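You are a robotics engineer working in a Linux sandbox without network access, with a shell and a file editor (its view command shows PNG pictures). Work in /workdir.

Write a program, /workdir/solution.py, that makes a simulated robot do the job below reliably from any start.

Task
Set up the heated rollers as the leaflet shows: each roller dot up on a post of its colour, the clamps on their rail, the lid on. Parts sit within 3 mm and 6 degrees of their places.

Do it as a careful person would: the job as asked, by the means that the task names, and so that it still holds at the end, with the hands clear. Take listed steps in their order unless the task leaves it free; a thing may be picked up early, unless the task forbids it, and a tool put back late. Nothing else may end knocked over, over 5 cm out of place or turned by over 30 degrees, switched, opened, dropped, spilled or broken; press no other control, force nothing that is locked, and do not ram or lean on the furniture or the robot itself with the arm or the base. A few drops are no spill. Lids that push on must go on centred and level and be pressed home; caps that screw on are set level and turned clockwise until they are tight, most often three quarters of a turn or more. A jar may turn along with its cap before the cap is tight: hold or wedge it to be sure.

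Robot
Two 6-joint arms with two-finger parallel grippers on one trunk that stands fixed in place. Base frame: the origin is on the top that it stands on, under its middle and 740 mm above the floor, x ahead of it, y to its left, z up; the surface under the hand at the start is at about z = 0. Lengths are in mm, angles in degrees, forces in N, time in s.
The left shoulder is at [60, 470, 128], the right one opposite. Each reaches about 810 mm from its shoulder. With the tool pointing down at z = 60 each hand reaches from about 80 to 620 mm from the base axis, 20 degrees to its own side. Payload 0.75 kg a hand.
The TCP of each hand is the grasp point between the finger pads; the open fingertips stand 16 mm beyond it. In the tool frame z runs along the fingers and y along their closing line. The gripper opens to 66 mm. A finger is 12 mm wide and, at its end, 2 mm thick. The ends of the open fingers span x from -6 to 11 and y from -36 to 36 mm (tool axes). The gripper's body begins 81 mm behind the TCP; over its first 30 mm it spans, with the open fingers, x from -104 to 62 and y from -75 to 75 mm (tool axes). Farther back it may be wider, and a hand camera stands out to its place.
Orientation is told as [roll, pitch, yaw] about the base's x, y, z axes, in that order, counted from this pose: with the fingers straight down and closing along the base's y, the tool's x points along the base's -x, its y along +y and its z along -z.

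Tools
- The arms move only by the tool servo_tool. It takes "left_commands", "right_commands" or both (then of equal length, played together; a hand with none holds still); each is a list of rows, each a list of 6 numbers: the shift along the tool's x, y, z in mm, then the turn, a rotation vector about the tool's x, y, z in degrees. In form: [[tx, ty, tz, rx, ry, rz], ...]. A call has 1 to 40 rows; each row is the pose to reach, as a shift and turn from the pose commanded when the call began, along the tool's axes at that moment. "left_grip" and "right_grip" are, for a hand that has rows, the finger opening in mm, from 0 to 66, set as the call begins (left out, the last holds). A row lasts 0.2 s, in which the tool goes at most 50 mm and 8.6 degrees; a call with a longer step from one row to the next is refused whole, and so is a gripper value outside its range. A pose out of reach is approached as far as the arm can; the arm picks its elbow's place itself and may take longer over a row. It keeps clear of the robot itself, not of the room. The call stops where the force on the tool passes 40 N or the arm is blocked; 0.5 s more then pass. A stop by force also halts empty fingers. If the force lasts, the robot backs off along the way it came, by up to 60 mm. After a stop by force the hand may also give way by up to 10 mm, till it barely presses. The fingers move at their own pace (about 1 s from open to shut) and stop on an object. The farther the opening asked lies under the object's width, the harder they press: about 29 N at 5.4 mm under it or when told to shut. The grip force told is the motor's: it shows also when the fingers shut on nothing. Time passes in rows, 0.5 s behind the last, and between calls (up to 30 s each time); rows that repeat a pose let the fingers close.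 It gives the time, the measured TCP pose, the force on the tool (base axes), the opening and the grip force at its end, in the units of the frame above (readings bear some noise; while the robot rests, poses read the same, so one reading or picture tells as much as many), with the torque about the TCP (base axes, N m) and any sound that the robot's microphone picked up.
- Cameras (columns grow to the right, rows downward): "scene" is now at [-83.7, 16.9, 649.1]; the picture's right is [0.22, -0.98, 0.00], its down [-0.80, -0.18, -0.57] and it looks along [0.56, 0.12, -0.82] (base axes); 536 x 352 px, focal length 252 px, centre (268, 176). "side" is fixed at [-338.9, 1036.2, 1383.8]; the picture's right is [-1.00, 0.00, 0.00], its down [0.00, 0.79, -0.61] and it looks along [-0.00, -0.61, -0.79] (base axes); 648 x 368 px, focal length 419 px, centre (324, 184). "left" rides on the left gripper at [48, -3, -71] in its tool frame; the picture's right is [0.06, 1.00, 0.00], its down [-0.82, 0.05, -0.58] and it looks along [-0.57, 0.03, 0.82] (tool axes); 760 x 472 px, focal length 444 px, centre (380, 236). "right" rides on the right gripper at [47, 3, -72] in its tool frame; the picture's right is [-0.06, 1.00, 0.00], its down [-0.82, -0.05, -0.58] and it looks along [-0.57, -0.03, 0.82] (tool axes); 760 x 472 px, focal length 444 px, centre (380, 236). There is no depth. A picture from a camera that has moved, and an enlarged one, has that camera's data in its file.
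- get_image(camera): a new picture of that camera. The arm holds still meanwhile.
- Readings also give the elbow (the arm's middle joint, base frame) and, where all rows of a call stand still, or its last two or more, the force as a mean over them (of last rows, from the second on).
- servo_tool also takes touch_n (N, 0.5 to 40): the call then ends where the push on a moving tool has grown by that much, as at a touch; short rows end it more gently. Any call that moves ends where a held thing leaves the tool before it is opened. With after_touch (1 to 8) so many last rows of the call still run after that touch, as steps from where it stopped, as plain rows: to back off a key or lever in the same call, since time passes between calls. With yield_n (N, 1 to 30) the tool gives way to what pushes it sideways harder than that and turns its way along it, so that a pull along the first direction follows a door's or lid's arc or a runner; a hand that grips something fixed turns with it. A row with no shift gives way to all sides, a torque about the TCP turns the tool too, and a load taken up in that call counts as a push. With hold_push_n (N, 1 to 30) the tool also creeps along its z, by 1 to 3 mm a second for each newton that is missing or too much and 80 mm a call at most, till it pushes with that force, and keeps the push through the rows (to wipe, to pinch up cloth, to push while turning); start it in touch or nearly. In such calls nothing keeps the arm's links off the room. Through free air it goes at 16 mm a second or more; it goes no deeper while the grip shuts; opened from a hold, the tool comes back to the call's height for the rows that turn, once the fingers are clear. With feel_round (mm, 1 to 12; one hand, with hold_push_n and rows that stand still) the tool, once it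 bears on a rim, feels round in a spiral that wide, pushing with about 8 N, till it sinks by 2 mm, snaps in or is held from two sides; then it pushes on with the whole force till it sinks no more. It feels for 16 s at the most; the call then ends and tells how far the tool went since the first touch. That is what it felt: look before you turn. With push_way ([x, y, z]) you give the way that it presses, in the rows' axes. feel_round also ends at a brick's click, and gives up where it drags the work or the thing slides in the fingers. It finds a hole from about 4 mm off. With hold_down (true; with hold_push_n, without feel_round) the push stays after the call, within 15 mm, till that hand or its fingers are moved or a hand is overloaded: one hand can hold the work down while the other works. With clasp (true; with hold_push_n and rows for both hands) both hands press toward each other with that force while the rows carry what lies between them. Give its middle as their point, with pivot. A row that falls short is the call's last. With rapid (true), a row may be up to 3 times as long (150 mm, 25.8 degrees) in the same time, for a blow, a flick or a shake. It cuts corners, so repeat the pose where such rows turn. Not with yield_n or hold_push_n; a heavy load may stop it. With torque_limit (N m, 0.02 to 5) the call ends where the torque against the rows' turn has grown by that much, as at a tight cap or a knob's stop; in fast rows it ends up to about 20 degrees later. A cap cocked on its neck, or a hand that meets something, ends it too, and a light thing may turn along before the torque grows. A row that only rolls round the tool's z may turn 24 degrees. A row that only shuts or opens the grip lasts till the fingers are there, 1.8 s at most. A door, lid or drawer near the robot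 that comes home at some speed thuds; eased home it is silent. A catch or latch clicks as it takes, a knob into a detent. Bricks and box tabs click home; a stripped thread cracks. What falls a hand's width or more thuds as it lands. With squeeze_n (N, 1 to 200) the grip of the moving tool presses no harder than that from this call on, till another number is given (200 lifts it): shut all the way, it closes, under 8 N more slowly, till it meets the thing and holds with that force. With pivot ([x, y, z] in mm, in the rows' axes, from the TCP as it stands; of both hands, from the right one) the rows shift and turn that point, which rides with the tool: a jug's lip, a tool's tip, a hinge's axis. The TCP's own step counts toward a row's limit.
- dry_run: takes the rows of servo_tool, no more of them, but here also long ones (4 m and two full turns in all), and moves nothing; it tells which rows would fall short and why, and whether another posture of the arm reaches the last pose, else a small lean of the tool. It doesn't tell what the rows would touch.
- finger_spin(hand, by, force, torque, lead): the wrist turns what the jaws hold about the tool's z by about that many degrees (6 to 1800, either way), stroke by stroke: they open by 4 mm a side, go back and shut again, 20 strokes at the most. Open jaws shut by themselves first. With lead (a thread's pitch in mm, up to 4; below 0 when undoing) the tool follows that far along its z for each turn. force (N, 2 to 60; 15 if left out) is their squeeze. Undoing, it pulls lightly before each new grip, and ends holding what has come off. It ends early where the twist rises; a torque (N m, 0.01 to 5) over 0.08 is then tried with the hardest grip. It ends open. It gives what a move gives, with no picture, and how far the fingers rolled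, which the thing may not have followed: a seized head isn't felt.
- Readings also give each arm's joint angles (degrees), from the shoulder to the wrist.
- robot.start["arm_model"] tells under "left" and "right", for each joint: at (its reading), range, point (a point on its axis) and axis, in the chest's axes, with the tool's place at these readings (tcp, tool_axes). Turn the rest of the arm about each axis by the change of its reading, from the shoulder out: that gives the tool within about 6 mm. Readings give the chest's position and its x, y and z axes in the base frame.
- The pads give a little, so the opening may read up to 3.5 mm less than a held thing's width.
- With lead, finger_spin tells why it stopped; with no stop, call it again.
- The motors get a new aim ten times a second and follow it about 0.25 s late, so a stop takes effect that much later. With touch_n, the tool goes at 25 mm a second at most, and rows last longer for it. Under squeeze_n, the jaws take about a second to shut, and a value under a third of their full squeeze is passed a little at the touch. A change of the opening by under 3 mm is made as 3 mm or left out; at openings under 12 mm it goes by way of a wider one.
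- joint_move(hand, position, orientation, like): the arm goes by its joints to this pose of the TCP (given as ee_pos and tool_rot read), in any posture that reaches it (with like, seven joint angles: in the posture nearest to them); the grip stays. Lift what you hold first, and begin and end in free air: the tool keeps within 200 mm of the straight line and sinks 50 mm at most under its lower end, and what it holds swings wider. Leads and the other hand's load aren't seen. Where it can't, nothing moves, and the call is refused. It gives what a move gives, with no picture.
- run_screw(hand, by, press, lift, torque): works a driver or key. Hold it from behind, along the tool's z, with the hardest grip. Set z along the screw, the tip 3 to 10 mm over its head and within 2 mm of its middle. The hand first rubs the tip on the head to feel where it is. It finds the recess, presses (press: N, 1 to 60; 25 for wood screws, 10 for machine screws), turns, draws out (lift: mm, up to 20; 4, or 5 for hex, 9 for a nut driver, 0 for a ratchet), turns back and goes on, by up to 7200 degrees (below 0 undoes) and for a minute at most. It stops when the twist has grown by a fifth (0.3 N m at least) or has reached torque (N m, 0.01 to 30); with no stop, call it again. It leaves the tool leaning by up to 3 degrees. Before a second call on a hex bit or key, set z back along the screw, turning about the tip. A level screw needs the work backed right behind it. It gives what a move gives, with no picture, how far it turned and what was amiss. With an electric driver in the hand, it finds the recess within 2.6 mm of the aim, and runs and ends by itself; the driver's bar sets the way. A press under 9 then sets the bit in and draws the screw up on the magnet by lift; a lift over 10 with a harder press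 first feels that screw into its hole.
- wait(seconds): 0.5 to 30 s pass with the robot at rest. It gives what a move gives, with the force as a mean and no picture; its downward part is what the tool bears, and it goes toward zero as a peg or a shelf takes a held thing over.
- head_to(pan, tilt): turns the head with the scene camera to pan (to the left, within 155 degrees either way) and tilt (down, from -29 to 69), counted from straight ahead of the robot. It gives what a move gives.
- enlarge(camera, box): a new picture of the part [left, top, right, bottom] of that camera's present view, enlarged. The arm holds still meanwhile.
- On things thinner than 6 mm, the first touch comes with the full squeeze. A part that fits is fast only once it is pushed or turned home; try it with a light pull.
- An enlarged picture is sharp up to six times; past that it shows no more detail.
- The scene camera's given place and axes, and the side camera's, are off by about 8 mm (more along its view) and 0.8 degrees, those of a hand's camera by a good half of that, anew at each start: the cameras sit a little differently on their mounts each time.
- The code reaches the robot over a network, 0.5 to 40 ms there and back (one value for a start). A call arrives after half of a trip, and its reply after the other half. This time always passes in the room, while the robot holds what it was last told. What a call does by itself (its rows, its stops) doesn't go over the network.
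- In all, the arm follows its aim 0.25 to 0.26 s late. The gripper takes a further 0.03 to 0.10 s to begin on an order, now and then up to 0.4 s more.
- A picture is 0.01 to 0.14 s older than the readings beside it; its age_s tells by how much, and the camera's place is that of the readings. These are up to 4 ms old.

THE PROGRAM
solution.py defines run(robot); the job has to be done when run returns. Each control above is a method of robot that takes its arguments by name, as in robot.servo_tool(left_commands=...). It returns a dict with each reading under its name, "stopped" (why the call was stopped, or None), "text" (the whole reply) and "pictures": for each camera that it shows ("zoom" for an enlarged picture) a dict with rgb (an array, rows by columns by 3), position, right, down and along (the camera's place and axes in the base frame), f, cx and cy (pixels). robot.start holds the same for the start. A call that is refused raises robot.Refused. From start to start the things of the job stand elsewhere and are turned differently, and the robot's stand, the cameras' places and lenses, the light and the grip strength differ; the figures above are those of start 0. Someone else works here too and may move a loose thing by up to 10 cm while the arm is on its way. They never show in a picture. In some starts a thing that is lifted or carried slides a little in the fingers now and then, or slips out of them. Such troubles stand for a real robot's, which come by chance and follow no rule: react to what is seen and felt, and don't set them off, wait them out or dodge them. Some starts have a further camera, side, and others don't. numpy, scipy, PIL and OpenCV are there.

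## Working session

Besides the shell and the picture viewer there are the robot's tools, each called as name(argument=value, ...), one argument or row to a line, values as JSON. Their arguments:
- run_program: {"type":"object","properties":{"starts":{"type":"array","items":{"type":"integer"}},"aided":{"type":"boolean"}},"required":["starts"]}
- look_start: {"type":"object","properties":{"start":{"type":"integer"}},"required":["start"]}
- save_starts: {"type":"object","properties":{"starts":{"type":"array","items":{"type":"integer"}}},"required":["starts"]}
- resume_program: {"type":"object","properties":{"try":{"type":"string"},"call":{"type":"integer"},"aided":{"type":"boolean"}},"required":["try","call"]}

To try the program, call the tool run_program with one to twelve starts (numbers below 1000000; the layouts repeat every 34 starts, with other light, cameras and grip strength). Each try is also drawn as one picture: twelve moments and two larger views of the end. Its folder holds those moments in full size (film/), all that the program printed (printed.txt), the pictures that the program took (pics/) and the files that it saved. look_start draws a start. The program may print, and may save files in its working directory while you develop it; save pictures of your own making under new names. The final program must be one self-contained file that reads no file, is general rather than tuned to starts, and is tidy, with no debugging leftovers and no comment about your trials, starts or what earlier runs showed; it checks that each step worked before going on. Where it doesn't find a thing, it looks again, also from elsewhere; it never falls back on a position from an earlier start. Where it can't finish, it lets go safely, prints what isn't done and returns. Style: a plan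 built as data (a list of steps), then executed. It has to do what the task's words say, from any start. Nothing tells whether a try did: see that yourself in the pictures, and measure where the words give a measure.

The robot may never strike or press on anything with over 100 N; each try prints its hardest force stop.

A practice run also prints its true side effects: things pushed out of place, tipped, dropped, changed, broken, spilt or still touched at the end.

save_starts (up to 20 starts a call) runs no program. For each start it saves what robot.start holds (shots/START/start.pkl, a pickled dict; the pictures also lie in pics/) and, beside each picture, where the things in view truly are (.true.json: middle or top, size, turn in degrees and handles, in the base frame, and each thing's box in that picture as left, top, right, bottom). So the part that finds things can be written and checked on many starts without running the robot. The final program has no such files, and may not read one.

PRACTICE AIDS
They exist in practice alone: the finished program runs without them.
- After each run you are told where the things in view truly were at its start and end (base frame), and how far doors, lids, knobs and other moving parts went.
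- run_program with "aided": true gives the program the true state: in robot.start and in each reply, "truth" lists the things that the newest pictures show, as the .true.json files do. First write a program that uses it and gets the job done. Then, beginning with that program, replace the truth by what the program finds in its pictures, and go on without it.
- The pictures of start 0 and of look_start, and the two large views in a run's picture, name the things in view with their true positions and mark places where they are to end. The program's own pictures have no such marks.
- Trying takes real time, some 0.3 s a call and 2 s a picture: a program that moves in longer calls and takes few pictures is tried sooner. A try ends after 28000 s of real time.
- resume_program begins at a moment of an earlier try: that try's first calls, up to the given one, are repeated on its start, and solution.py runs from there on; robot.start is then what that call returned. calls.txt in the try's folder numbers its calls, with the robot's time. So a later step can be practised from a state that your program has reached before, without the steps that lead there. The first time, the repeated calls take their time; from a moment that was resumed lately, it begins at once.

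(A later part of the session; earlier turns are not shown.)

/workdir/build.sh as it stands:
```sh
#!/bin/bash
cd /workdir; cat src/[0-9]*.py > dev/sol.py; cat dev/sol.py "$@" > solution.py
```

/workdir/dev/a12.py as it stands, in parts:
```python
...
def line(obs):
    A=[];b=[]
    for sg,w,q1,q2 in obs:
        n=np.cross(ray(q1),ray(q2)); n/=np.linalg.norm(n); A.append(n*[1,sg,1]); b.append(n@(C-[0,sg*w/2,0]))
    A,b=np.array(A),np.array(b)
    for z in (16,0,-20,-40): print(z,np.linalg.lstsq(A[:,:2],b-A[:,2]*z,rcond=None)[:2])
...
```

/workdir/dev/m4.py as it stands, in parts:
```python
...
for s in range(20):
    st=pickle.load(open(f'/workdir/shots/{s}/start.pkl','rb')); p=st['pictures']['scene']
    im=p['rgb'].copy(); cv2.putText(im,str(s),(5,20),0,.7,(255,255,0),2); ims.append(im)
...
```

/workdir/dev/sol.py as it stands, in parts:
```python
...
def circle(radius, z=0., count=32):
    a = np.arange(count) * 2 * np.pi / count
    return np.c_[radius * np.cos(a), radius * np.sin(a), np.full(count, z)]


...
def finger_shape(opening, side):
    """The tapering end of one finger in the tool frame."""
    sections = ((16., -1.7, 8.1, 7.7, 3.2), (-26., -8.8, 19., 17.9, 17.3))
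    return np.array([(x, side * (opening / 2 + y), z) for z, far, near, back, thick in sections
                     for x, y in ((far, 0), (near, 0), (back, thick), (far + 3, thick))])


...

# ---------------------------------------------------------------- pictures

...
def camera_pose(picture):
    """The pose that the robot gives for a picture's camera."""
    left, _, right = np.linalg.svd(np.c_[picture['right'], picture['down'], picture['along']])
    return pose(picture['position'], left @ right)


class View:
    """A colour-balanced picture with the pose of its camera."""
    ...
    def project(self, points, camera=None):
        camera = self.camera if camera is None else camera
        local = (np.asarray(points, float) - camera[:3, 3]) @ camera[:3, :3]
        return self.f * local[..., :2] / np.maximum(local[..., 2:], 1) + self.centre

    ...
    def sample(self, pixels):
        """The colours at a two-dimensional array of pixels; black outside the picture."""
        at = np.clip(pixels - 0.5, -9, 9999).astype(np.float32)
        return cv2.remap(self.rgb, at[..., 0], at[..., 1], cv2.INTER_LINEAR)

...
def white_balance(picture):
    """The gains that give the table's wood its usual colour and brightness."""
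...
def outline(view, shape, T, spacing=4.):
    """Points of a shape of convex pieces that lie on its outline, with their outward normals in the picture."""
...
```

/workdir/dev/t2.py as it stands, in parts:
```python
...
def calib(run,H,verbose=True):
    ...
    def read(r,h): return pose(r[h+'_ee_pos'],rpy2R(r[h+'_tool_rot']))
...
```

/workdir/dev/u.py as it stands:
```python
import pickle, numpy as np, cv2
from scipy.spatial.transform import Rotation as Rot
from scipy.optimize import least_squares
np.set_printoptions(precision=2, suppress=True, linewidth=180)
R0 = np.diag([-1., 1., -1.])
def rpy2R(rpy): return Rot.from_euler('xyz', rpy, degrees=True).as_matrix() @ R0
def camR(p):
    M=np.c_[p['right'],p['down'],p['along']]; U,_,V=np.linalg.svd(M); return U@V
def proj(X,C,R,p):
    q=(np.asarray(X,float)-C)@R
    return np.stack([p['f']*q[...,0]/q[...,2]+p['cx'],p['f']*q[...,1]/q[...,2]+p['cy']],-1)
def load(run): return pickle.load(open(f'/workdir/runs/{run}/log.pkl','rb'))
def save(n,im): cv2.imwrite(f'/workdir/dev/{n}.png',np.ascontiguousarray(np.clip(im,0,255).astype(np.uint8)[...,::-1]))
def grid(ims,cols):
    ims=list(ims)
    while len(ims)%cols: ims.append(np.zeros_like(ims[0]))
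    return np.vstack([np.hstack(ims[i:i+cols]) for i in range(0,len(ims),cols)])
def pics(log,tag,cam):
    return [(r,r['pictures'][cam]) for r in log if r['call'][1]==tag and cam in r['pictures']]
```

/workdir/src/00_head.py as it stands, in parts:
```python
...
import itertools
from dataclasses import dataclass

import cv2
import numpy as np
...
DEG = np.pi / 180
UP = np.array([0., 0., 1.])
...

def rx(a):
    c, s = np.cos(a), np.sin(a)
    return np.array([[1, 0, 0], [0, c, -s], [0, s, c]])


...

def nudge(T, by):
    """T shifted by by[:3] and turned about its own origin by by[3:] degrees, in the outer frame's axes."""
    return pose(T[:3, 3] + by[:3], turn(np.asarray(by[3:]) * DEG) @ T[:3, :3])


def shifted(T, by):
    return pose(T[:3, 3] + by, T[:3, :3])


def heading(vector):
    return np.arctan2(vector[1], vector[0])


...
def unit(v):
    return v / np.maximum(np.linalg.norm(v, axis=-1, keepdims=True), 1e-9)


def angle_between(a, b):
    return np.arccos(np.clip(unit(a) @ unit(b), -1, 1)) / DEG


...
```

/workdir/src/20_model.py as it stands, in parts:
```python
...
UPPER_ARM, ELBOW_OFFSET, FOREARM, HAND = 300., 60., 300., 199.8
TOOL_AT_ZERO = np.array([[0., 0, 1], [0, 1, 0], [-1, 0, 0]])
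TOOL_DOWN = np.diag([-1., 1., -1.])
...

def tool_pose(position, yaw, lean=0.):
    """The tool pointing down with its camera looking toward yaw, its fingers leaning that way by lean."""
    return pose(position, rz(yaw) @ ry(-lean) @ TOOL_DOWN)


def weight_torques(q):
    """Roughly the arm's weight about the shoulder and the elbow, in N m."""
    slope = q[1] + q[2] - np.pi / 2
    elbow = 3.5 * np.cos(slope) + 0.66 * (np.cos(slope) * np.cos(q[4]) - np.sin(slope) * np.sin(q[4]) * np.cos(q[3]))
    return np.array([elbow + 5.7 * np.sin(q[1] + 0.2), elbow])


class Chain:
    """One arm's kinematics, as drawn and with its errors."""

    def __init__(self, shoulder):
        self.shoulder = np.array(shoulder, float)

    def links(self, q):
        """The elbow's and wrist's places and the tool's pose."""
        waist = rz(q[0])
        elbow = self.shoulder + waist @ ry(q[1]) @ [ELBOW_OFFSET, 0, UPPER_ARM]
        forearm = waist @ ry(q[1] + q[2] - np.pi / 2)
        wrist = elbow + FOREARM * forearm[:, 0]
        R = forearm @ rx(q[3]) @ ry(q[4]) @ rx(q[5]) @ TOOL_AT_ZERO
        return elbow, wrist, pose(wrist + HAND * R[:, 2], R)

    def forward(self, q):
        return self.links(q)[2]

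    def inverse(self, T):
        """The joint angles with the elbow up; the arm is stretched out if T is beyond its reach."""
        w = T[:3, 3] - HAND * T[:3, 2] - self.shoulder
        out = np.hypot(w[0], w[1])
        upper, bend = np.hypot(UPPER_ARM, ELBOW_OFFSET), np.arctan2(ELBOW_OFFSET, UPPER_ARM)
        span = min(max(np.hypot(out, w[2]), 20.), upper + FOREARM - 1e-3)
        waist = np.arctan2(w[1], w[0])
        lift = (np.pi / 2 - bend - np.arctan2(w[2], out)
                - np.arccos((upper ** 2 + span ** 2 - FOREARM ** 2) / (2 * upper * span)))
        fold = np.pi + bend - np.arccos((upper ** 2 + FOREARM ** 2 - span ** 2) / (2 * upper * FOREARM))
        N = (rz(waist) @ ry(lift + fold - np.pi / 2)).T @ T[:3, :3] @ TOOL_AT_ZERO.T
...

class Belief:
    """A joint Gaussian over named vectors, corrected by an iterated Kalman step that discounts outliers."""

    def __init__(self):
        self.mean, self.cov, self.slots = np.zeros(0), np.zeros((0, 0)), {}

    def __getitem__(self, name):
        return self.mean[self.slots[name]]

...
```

View /workdir/dev/g.png

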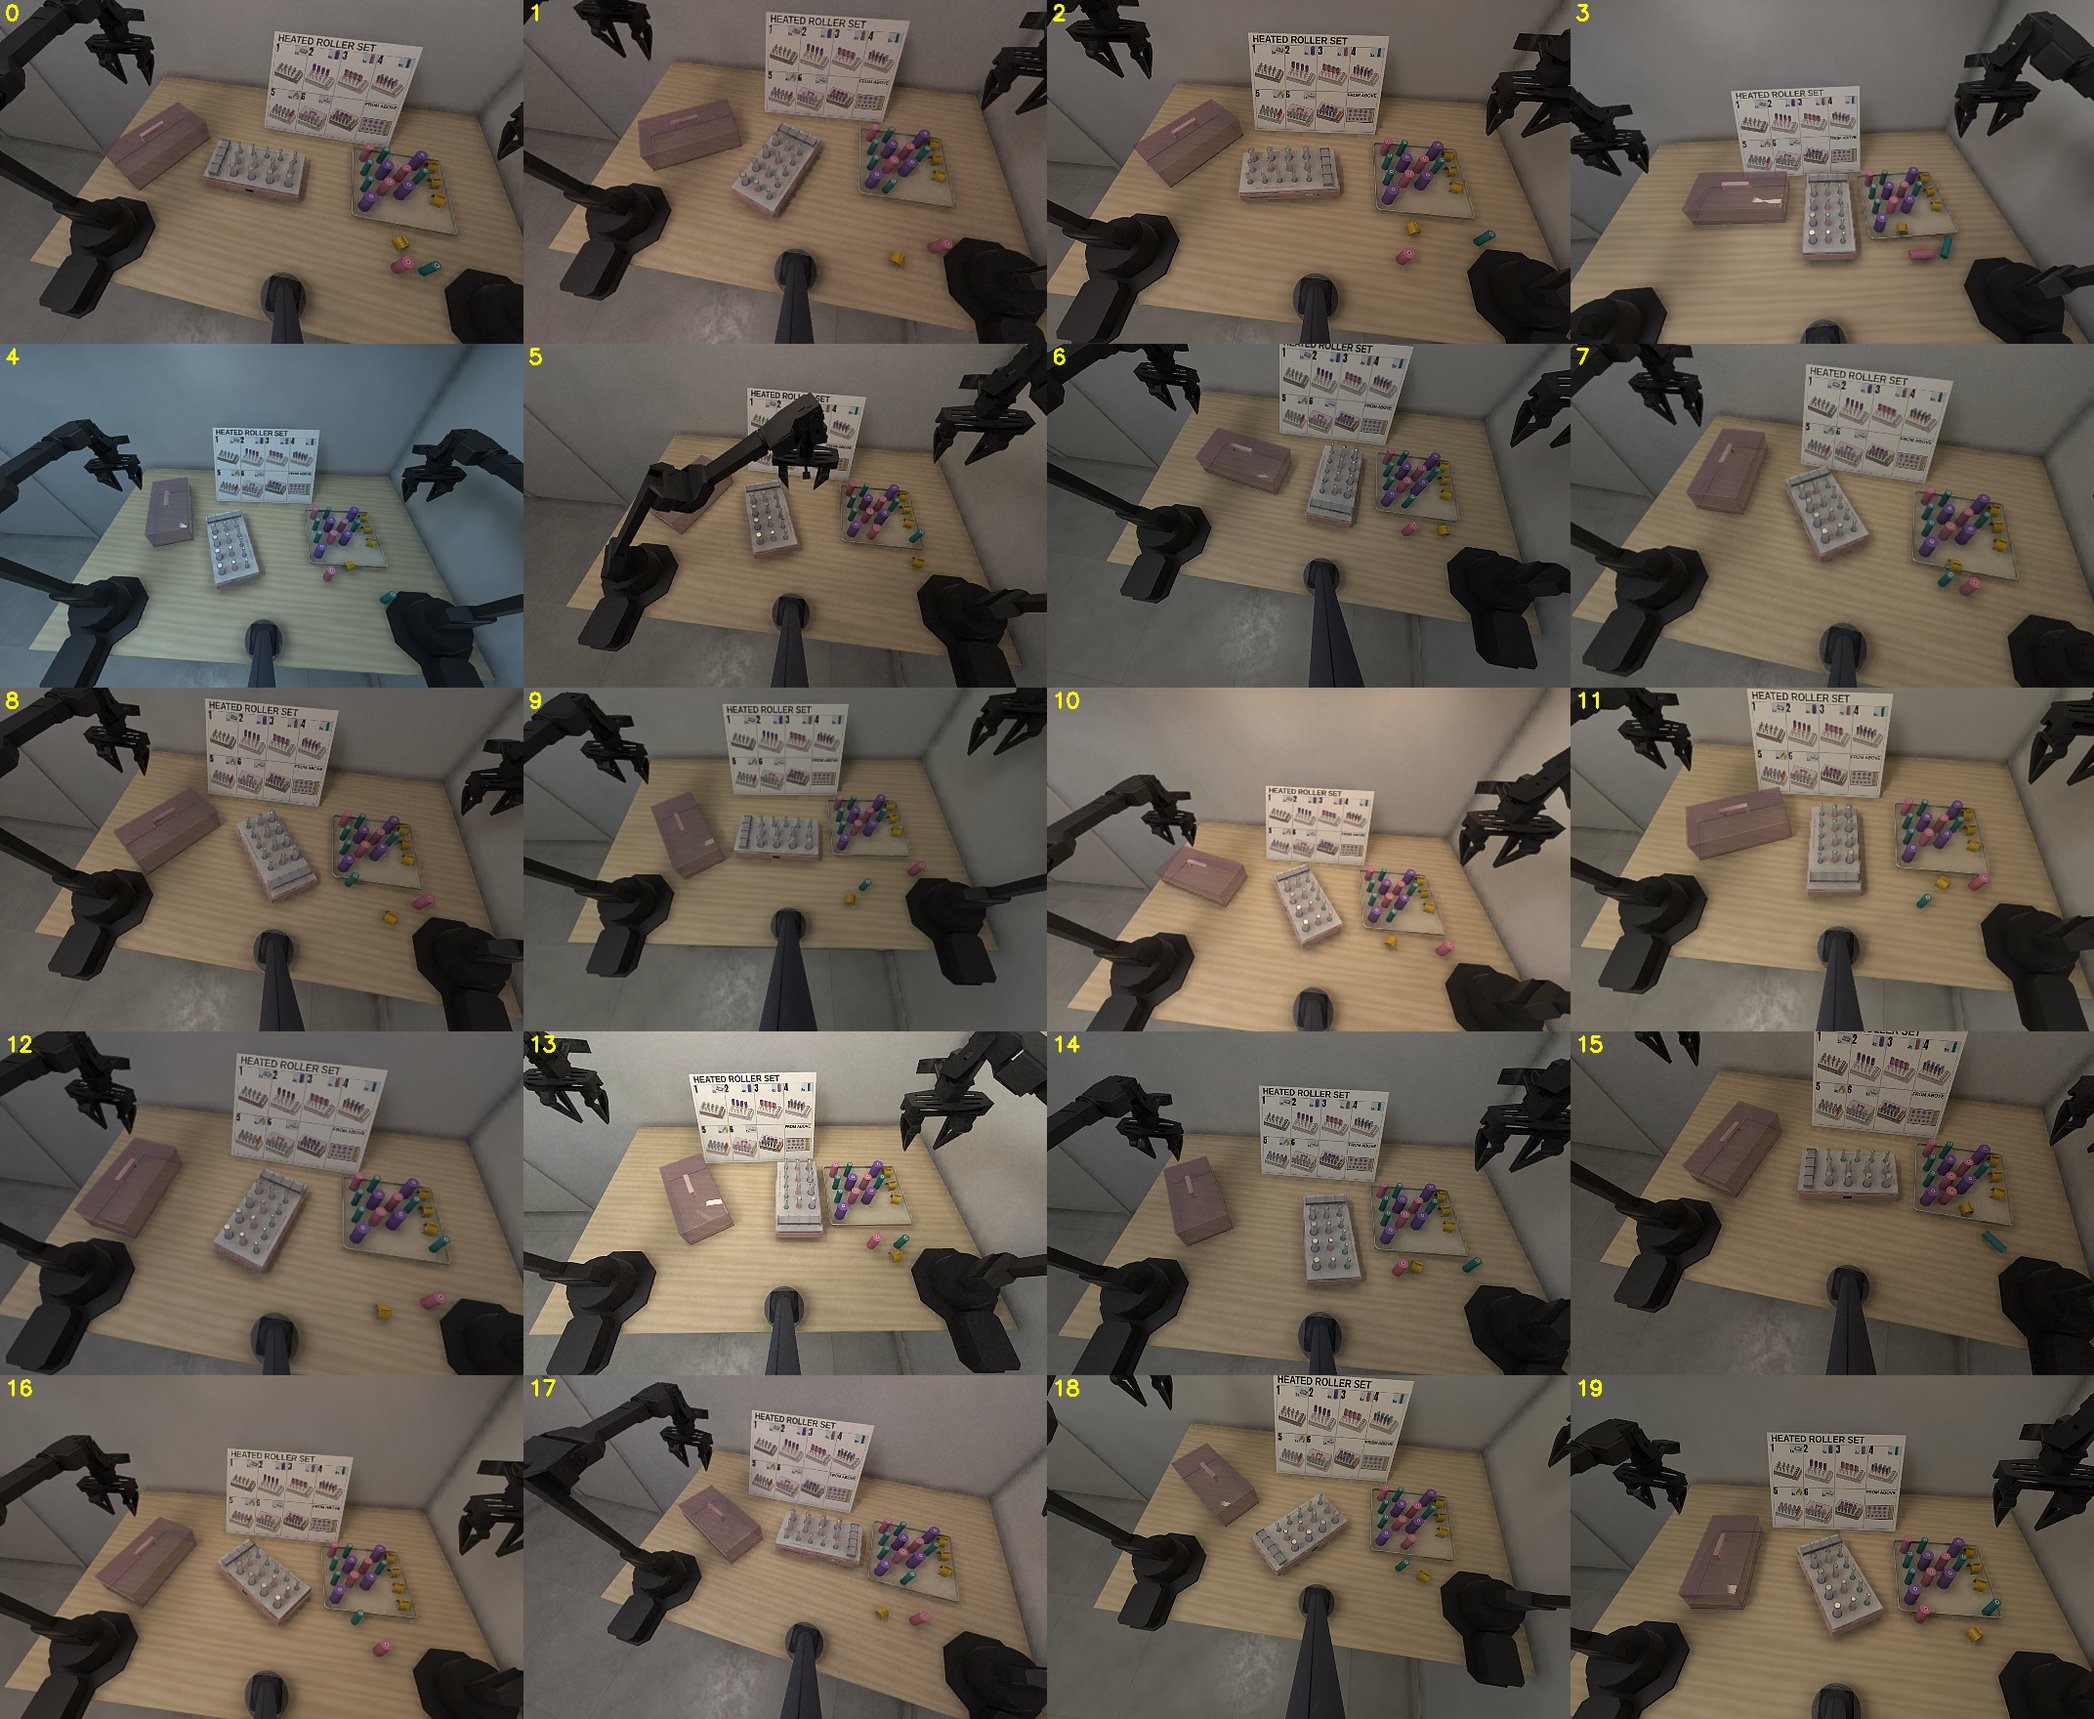

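```bash
cd /workdir/dev && cat > m5.py <<'E'
from sol import *
from u import *
ims=[]
for s in range(20):
    st=pickle.load(open(f'/workdir/shots/{s}/start.pkl','rb')); p=st['pictures']['scene']
    v=View(p,camera_pose(p),white_balance(p))
    xs=np.arange(800,-100,-2.5); ys=np.arange(620,-620,-2.5)
    g=np.stack([*np.meshgrid(xs,ys,indexing='ij'),np.zeros((len(xs),len(ys)))],-1)
    im=np.clip(v.sample(v.project(g)),0,255).astype(np.uint8).copy()
    for x in (500,550): cv2.line(im,(0,int((800-x)/2.5)),(500,int((800-x)/2.5)),(255,0,0),1)
    cv2.putText(im,str(s),(5,20),0,.7,(255,255,0),2); ims.append(im)
save('g',grid(ims,4))
E
python m5.py
```

```text
(no output)
```

View /workdir/dev/g.png

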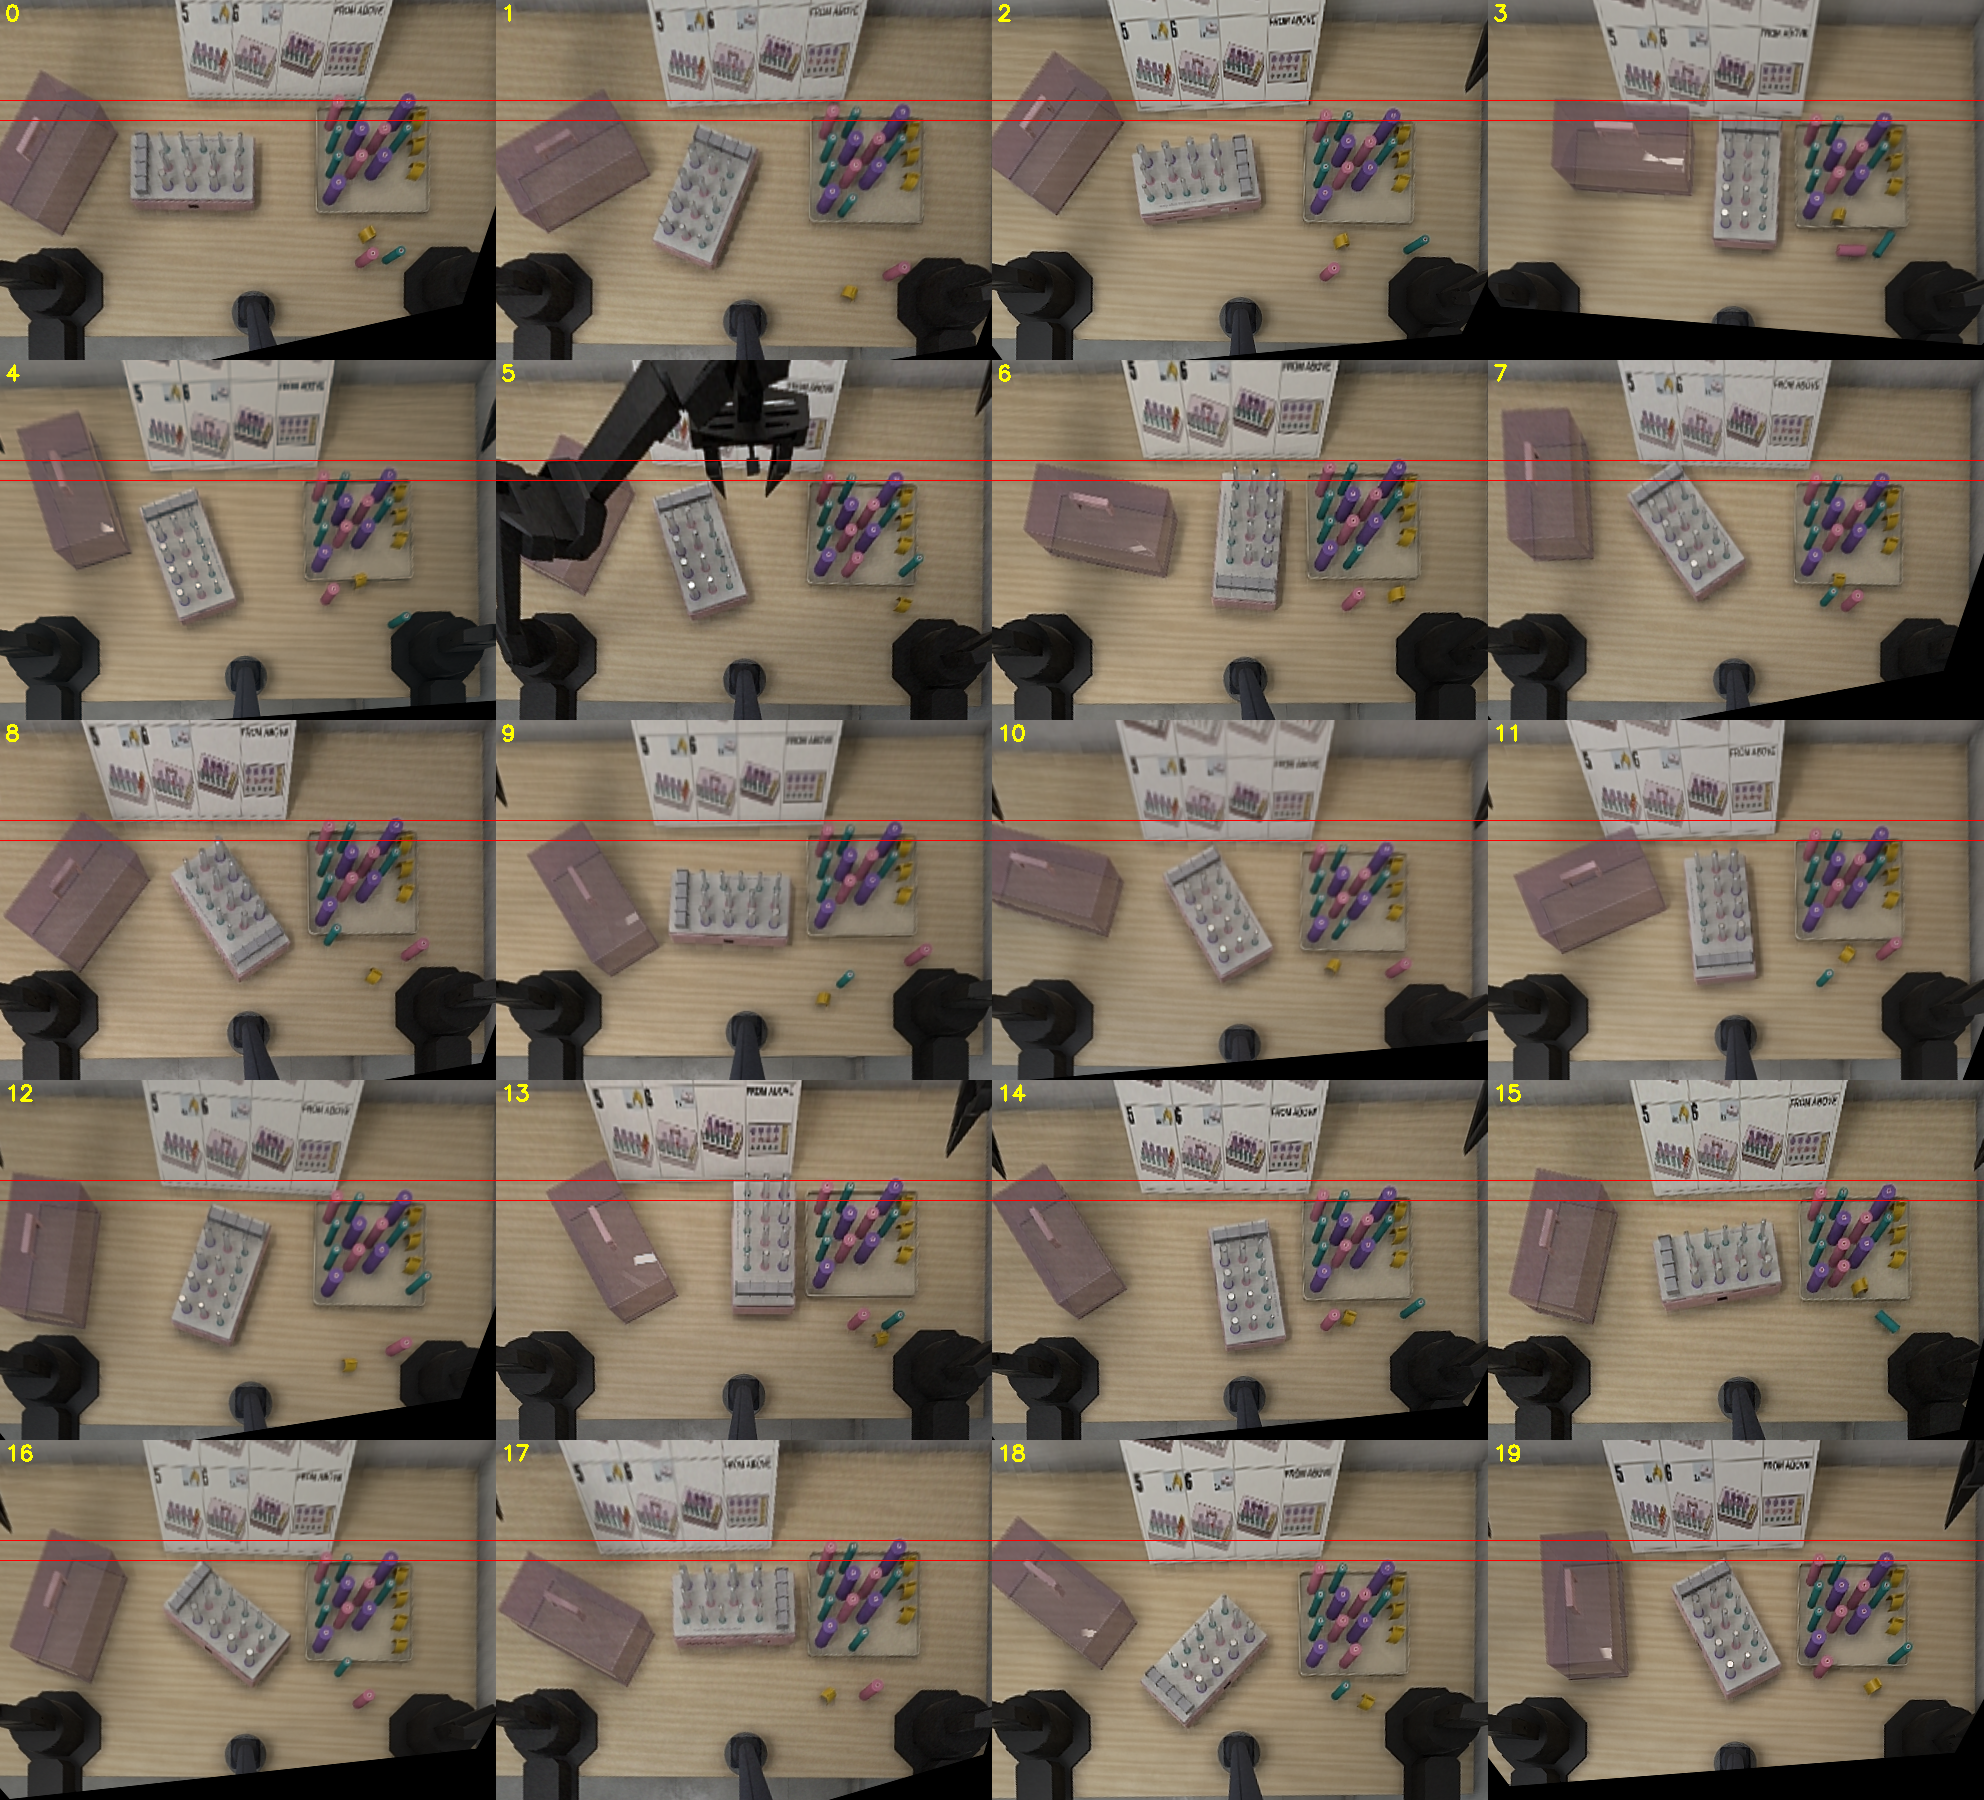

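```bash
cd /workdir && python - <<'E'
import re
s=open('src/00_head.py').read()
a=s.index('def rx(a):'); b=s.index('def nudge(T, by):')
s=s[:a]+'''def about(axis, angle):
    """The rotation about a coordinate axis; like the helpers below, it takes whole arrays too."""
    R = np.zeros(np.shape(angle) + (3, 3))
    i, j = (axis + 1) % 3, (axis + 2) % 3
    R[..., axis, axis] = 1
    R[..., i, i] = R[..., j, j] = np.cos(angle)
    R[..., j, i], R[..., i, j] = np.sin(angle), -np.sin(angle)
    return R


rx, ry, rz = (partial(about, axis) for axis in range(3))


def turn(vector):
    return cv2.Rodrigues(np.array(vector, float))[0]


def turn_of(T):
    return Rotation.from_matrix(T[..., :3, :3]).as_rotvec()


def pose(position=(0, 0, 0), R=np.eye(3)):
    T = np.zeros(np.broadcast_shapes(np.shape(position)[:-1], R.shape[:-2]) + (4, 4))
    T[..., :3, :3], T[..., :3, 3], T[..., 3, 3] = R, position, 1
    return T


def flat(x, y, yaw, z=0.):
    return pose((x, y, z), rz(yaw))


def inv(T):
    back = np.swapaxes(T[..., :3, :3], -1, -2)
    return pose(-(back @ T[..., :3, 3:])[..., 0], back)


def apply(T, points):
    points = np.asarray(points, float)
    if points.ndim == 1:
        return T[..., :3, :3] @ points + T[..., :3, 3]
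    return points @ np.swapaxes(T[..., :3, :3], -1, -2) + T[..., None, :3, 3]


'''+s[b:]
s=s.replace('''    return pose(T[:3, 3] + by, T[:3, :3])
''','''    return pose(T[..., :3, 3] + by, T[..., :3, :3])


def between(A, B, part):
    """The pose that part of the way from A to B."""
    return nudge(A, part * np.r_[B[:3, 3] - A[:3, 3], turn_of(B @ inv(A)) / DEG])
''')
s=s.replace("    return np.arctan2(vector[1], vector[0])","    return np.arctan2(vector[..., 1], vector[..., 0])")
s=s.replace("    return np.arccos(np.clip(unit(a) @ unit(b), -1, 1)) / DEG","    return np.arccos(np.clip((unit(a) * unit(b)).sum(-1), -1, 1)) / DEG")
s=s.replace("from dataclasses import dataclass\n","from dataclasses import dataclass\nfrom functools import partial\n")
open('src/00_head.py','w').write(s)

s=open('src/20_model.py').read()
a=s.index('def tool_pose('); b=s.index('class Belief:')
s=s[:a]+'''def tool_pose(position, yaw, lean=0.):
    """The tool pointing down with its camera looking toward yaw, its fingers leaning that way by lean."""
    return pose(position, rz(yaw) @ ry(-lean) @ TOOL_DOWN)


def weight_torques(q):
    """Roughly the arm's weight about each joint, in N m."""
    _, lift, fold, roll, pitch, _ = np.moveaxis(q, -1, 0)
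    slope = lift + fold - np.pi / 2
    elbow = 3.5 * np.cos(slope) + 0.66 * (np.cos(slope) * np.cos(pitch) - np.sin(slope) * np.sin(pitch) * np.cos(roll))
    torques = np.zeros(np.shape(q))
    torques[..., 1], torques[..., 2] = elbow + 5.7 * np.sin(lift + 0.2), elbow
    return torques


class Chain:
    """One arm's kinematics, as drawn and with its errors."""

    def __init__(self, shoulder):
        self.shoulder = np.array(shoulder, float)

    def forward(self, q):
        waist, lift, fold, roll, pitch, spin = np.moveaxis(q, -1, 0)
        elbow = self.shoulder + rz(waist) @ ry(lift) @ [ELBOW_OFFSET, 0, UPPER_ARM]
        forearm = rz(waist) @ ry(lift + fold - np.pi / 2)
        R = forearm @ rx(roll) @ ry(pitch) @ rx(spin) @ TOOL_AT_ZERO
        return pose(elbow + FOREARM * forearm[..., 0] + HAND * R[..., 2], R)

    def inverse(self, T):
        """The joint angles with the elbow up; the arm is stretched out if T is beyond its reach."""
        w = T[..., :3, 3] - HAND * T[..., :3, 2] - self.shoulder
        upper, bend = np.hypot(UPPER_ARM, ELBOW_OFFSET), np.arctan2(ELBOW_OFFSET, UPPER_ARM)
        span = np.clip(np.linalg.norm(w, axis=-1), 20., upper + FOREARM - 1e-3)
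        waist = heading(w)
        lift = (angle_between(w, UP) * DEG - bend
                - np.arccos((upper ** 2 + span ** 2 - FOREARM ** 2) / (2 * upper * span)))
        fold = np.pi + bend - np.arccos((upper ** 2 + FOREARM ** 2 - span ** 2) / (2 * upper * FOREARM))
        N = ry(np.pi / 2 - lift - fold) @ rz(-waist) @ T[..., :3, :3] @ TOOL_AT_ZERO.T
        return np.stack([waist, lift, fold, np.arctan2(N[..., 1, 0], -N[..., 2, 0]),
                         np.arccos(np.clip(N[..., 0, 0], -1, 1)), np.arctan2(N[..., 0, 1], N[..., 0, 2])], -1)

    @staticmethod
    def offsets(q, errors):
        return (errors[:6] + np.r_[0, errors[6:8], 0, 0, 0] * (weight_torques(q) - [0, 6, 3.5, 0, 0, 0])) * DEG

    def seat(self, errors):
        return nudge(pose(self.shoulder), errors[8:14]) @ pose(-self.shoulder)

    def true_pose(self, q, errors):
        """Where the tool truly is when the joints read q."""
        return self.seat(errors) @ self.forward(q + self.offsets(q, errors))

    def reading_for(self, T, errors):
        """What the joints read when the tool truly is at T."""
        q = self.inverse(inv(self.seat(errors)) @ T)
        return q - self.offsets(q - self.offsets(q, errors), errors)


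'''+s[b:]
open('src/20_model.py','w').write(s)
E
./build.sh; cd dev; time python t2.py | tail -12; python - <<'E'
import pickle
st=pickle.load(open('/workdir/shots/0/start.pkl','rb'))
print({k:v for k,v in st.items() if k not in('pictures','text')})
print({k:v for k,v in st['pictures']['left'].items() if k!='rgb'})
from u import *
L=load('005_start13'); print([r['text'] for r in L[3:5]])
E
```

```text
left 2 18 18 pre 1.3 post 0.09 max 0.19 j [-0.25 -0.19 -0.4   0.03  0.04  0.09] 0.22s
left 3 21 19 pre 2.2 post 0.07 max 0.19 j [ 0.32 -0.05  0.06 -0.09  0.01 -0.21] 0.24s
left 4 20 19 pre 2.4 post 0.08 max 0.20 j [-0.11 -0.48  0.33 -0.07 -0.04 -0.15] 0.22s
left 5 17 17 pre 2.2 post 0.14 max 0.27 j [ 0.95 -0.14  0.05  0.04 -0.04 -0.09] 0.20s
[-0.43 -0.43  0.81  0.07 -2.44  3.11  0.01  0.01 -1.78  2.18  0.99  0.11 -0.11 -0.04 -0.31 -2.55 -2.94 -0.15  0.16  0.29]
[346.1  -47.33 179.46] [66.16 66.09 66.12 65.94 66.08 66.11 66.05 62.13 66.07 66.03 64.   66.12 66.07]
[-0.48  0.47 -0.11  2.2  -1.86  0.89  0.   -0.01 -4.9  -2.15  0.16  0.14 -0.36 -0.05 -5.71 -0.87  6.98 -0.1  -0.01  0.03]
[-0.14  0.08 -0.01  0.01 -1.24 -1.19 -0.01 -0.01 -2.28  1.42  0.01  0.1  -0.23 -0.01  5.82 -2.14 -1.09 -0.07 -0.88 -0.06]
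[317.18  49.95  98.48] [65.99 66.08 66.11 66.13 66.18 66.05 66.08 65.99 66.07 66.04 66.18 66.02]
[-0.55  0.54  0.22  1.66  0.1  -1.27  0.01 -0.    0.65 -1.71  0.21 -0.1  -0.71 -0.05 -0.3  -2.03 -4.25  0.04  0.01 -0.05]
[ 0.37 -0.16 -0.16 -1.78 -0.58 -0.51 -0.   -0.   -0.93  1.47 -0.01 -0.16  0.28  0.03 -1.01 -3.34  1.54 -0.23 -0.12  0.01]
[339.15 -34.5   -3.2 ] [66.16 66.15 66.18 66.04 66.11 66.12 66.17 66.11 66.08 66.02 66.08]
{'stopped': None, 'time_s': 0.0, 'left_ee_pos': [395.0, 470.9, 249.6], 'left_tool_rot': [0.0, 1.3, -0.1], 'left_force': [0.1, -0.2, -0.1], 'left_torque': [-0.02, -0.03, -0.03], 'left_gripper_width': 65.9, 'left_grasp_force': 0.0, 'left_joint angles': [-0.1, -3.7, 0.0, 90.3, 0.0, 94.7, -0.3], 'left_elbow': [100.1, 470.0, 431.0], 'right_ee_pos': [312.8, -407.1, 256.9], 'right_tool_rot': [-0.4, 1.1, -0.1], 'right_force': [0.4, 0.4, -0.3], 'right_torque': [-0.03, -0.02, -0.04], 'right_gripper_width': 65.9, 'right_grasp_force': 0.1, 'right_joint angles': [14.0, -17.7, 0.0, 102.9, -0.1, 95.9, 14.1], 'right_elbow': [26.9, -478.1, 431.8], 'chest position': [0.0, -0.1, 127.9], 'chest axes': [[1.0, 0.0, 0.0], [0.0, 1.0, 0.0], [0.0, 0.0, 1.0]], 'head pan, tilt': [12.5, 54.9], 'arm_model': {'left': {'at': [-0.15, -3.72, 0.0, 90.28, 0.03, 94.74, -0.26], 'range': [[-175.0, 175.0], [-104.0, 70.0], [0.0, 0.0], [2.0, 178.0], [-175.0, 175.0], [-105.0, 126.0], [-175.0, 175.0]], 'point': [[60.0, 470.0, -48.0], [60.0, 470.0, 0.0], [60.0, 470.0, 0.0], [100.0, 470.1, 303.3], [299.6, 470.6, 315.3], [399.4, 470.9, 321.3], [397.1, 470.8, 216.5]], 'axis': [[0.0, 0.0, -1.0], [-0.0026, 1.0, 0.0], [0.0, 0.0, 0.0], [-0.0026, 1.0, 0.0], [-0.9982, -0.0026, -0.06], [-0.0026, 1.0, -0.0005], [0.0228, 0.0006, 0.9997]], 'slides': [False, False, False, False, False, False, False], 'tcp':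 [395.0, 470.8, 121.6], 'tool_axes': [[-0.9998, 0.0013, 0.022], [0.0012, 1.0, -0.0006], [-0.022, -0.0006, -0.9998]]}, 'right': {'at': [14.05, -17.66, 0.0, 102.92, -0.12, 95.93, 14.07], 'range': [[-175.0, 175.0], [-104.0, 70.0], [0.0, 0.0], [2.0, 178.0], [-175.0, 175.0], [-105.0, 126.0], [-175.0, 175.0]], 'point': [[60.0, -470.0, -48.0], [60.0, -470.0, 0.0], [60.0, -470.0, 0.0], [26.8, -478.3, 304.0], [220.1, -429.9, 320.5], [316.8, -405.7, 328.7], [314.7, -406.5, 224.0]], 'axis': [[0.0, 0.0, 1.0], [-0.2427, 0.9701, 0.0], [0.0, 0.0, 0.0], [-0.2427, 0.9701, 0.0], [0.9668, 0.2419, 0.0826], [-0.2426, 0.9701, -0.0021], [-0.0197, -0.007, -0.9998]], 'slides': [False, False, False, False, False, False, False], 'tcp': [312.9, -407.2, 129.0], 'tool_axes': [[-0.9998, 0.0014, 0.0188], [0.0013, 1.0, -0.0071], [-0.0189, -0.007, -0.9998]]}}}
{'position': array([348.8, 468.5, 322. ]), 'right': array([-5.650e-02,  9.984e-01,  8.000e-04]), 'down': array([0.8288, 0.0464, 0.5577]), 'along': array([ 0.5567,  0.0323, -0.8301]), 'f': 443.7, 'cx': 380.0, 'cy': 236.0, 'age_s': 0.015}
["time_s: 1.4\nleft_ee_pos: [395.9, 470.1, 304.9]\nleft_tool_rot: [0.1, 1.3, 0.2]\nleft_force: [-1.0, 0.0, -0.5]\nleft_torque: [-0.02, -0.05, -0.01]\nleft_gripper_width: 66.1\nleft_grasp_force: 0.0\nleft_joint angles: [0.0, -1.8, 0.0, 77.4, -0.1, 105.8, 0.1]\nleft_elbow: [110.0, 470.0, 430.1]\nright_ee_pos: [300.5, -328.7, 259.3]\nright_tool_rot: [0.0, 0.0, 19.6]\nright_force: [2.3, 2.3, 1.6]\nright_torque: [-0.01, 0.01, -0.05]\nright_gripper_width: 66.1\nright_grasp_force: 0.3\nright_joint angles: [30.4, -15.0, 0.0, 100.0, 0.0, 95.0, 10.8]\nright_elbow: [43.0, -479.8, 432.8]\nright joints allow a turn about the tool's z of: [160.0, -180.0]\nchest position: [-0.0, -0.1, 128.0]\nchest axes: [[1.0, 0.0, 0.0], [0.0, 1.0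, 0.0], [0.0, 0.0, 1.0]]\nhead pan, tilt: [-0.4, 56.3]", "time_s: 2.1\nleft_ee_pos: [395.9, 470.1, 304.9]\nleft_tool_rot: [0.1, 1.3, 0.2]\nleft_force: [-0.9, 0.3, -0.5]\nleft_torque: [0.02, -0.05, 0.0]\nleft_gripper_width: 66.1\nleft_grasp_force: 0.0\nleft_joint angles: [0.0, -1.8, 0.0, 77.4, -0.1, 105.8, 0.1]\nleft_elbow: [110.0, 470.0, 430.1]\nright_ee_pos: [300.6, -328.9, 259.5]\nright_tool_rot: [0.0, -0.1, 20.0]\nright_force: [2.5, 1.3, 1.2]\nright_torque: [0.02, -0.03, -0.07]\nright_gripper_width: 66.1\nright_grasp_force: 0.1\nright_joint angles: [30.4, -15.0, 0.0, 100.1, 0.0, 94.9, 10.3]\nright_elbow: [43.0, -479.8, 432.8]\nright joints allow a turn about the tool's z of: [160.0, -180.0]\nchest position: [-0.0, -0.1, 128.0]\nchest axes: [[1.0, 0.0, 0.0], [0.0, 1.0, 0.0], [0.0, 0.0, 1.0]]\nhead pan, tilt: [-0.4, 56.3]"]
real	0m21.134s
user	0m18.845s
sys	0m0.643s
```

```bash
cd /workdir/dev && cat > t3.py <<'E'
from t2 import *
from a9 import draw
import sys
res={}
for run,H in (('004_start13',(346,-47,180)),('004_start15',(317,50,98)),('004_start3',(339,-35,-3))):
    B,camf,mounts,gains=calib(run,H,False)
    res[run]=({h:B[h].copy() for h in ('left','right')},mounts,gains,{h:np.sqrt(np.diag(B.cov)[B.slots[h]]) for h in ('left','right')})
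pickle.dump(res,open('cal.pkl','wb'))
E
python t3.py >/dev/null; cat > t4.py <<'E'
from sol import *
from u import *
res=pickle.load(open('cal.pkl','rb'))
ims=[]
for run in res:
    e,mounts,gains,sg=res[run]; L=load(run)
    for h in ('left','right'):
        print(run,h,e[h][14:],sg[h][14:],[(r[h+'_gripper_width']) for r,p in pics(L,'fing',h)])
        if run=='004_start13':
          for r,p in pics(L,'fing',h)[:3]:
            v=View(p,nudge(mounts[h],e[h][14:]),gains[h]); im=np.clip(v.rgb*1.3+10,0,255).astype(np.uint8).copy()
            for side in (-1,1):
                pts,n=outline(v,[finger_shape(r[h+'_gripper_width'],side)],np.eye(4))
                for q in v.project(pts): cv2.circle(im,tuple(np.round(q-.5).astype(int)),1,(255,0,0),-1)
            ims.append(im)
save('g',grid(ims,3))
E
python t4.py
```

```text
004_start13 left [-0.31 -2.55 -2.94 -0.15  0.16  0.29] [0.56 0.75 1.2  0.09 0.1  0.58] [66.1, 35.0, 8.1, 66.1]
004_start13 right [-0.32  2.37  8.98  0.17 -0.28 -0.18] [0.22 0.53 1.17 0.05 0.05 0.58] [66.1, 50.1, 35.0, 19.9, 8.1, 0.0, 66.1]
004_start15 left [ 5.82 -2.14 -1.09 -0.07 -0.88 -0.06] [0.28 0.62 1.16 0.06 0.07 0.58] [66.0, 35.0, 8.1, 66.0]
004_start15 right [-6.03 -0.9   6.68 -0.1   0.02  0.03] [0.33 0.51 1.   0.06 0.07 0.58] [66.0, 49.9, 35.0, 20.1, 8.1, 0.0, 66.0]
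004_start3 left [-1.01 -3.34  1.54 -0.23 -0.12  0.01] [0.59 0.7  1.41 0.08 0.09 0.58] [66.0, 35.0, 8.0, 66.0]
004_start3 right [-0.37 -1.98 -4.61  0.06  0.02 -0.05] [0.22 0.54 1.23 0.05 0.05 0.58] [66.0, 50.0, 35.0, 20.0, 8.0, 0.0, 66.0]
```

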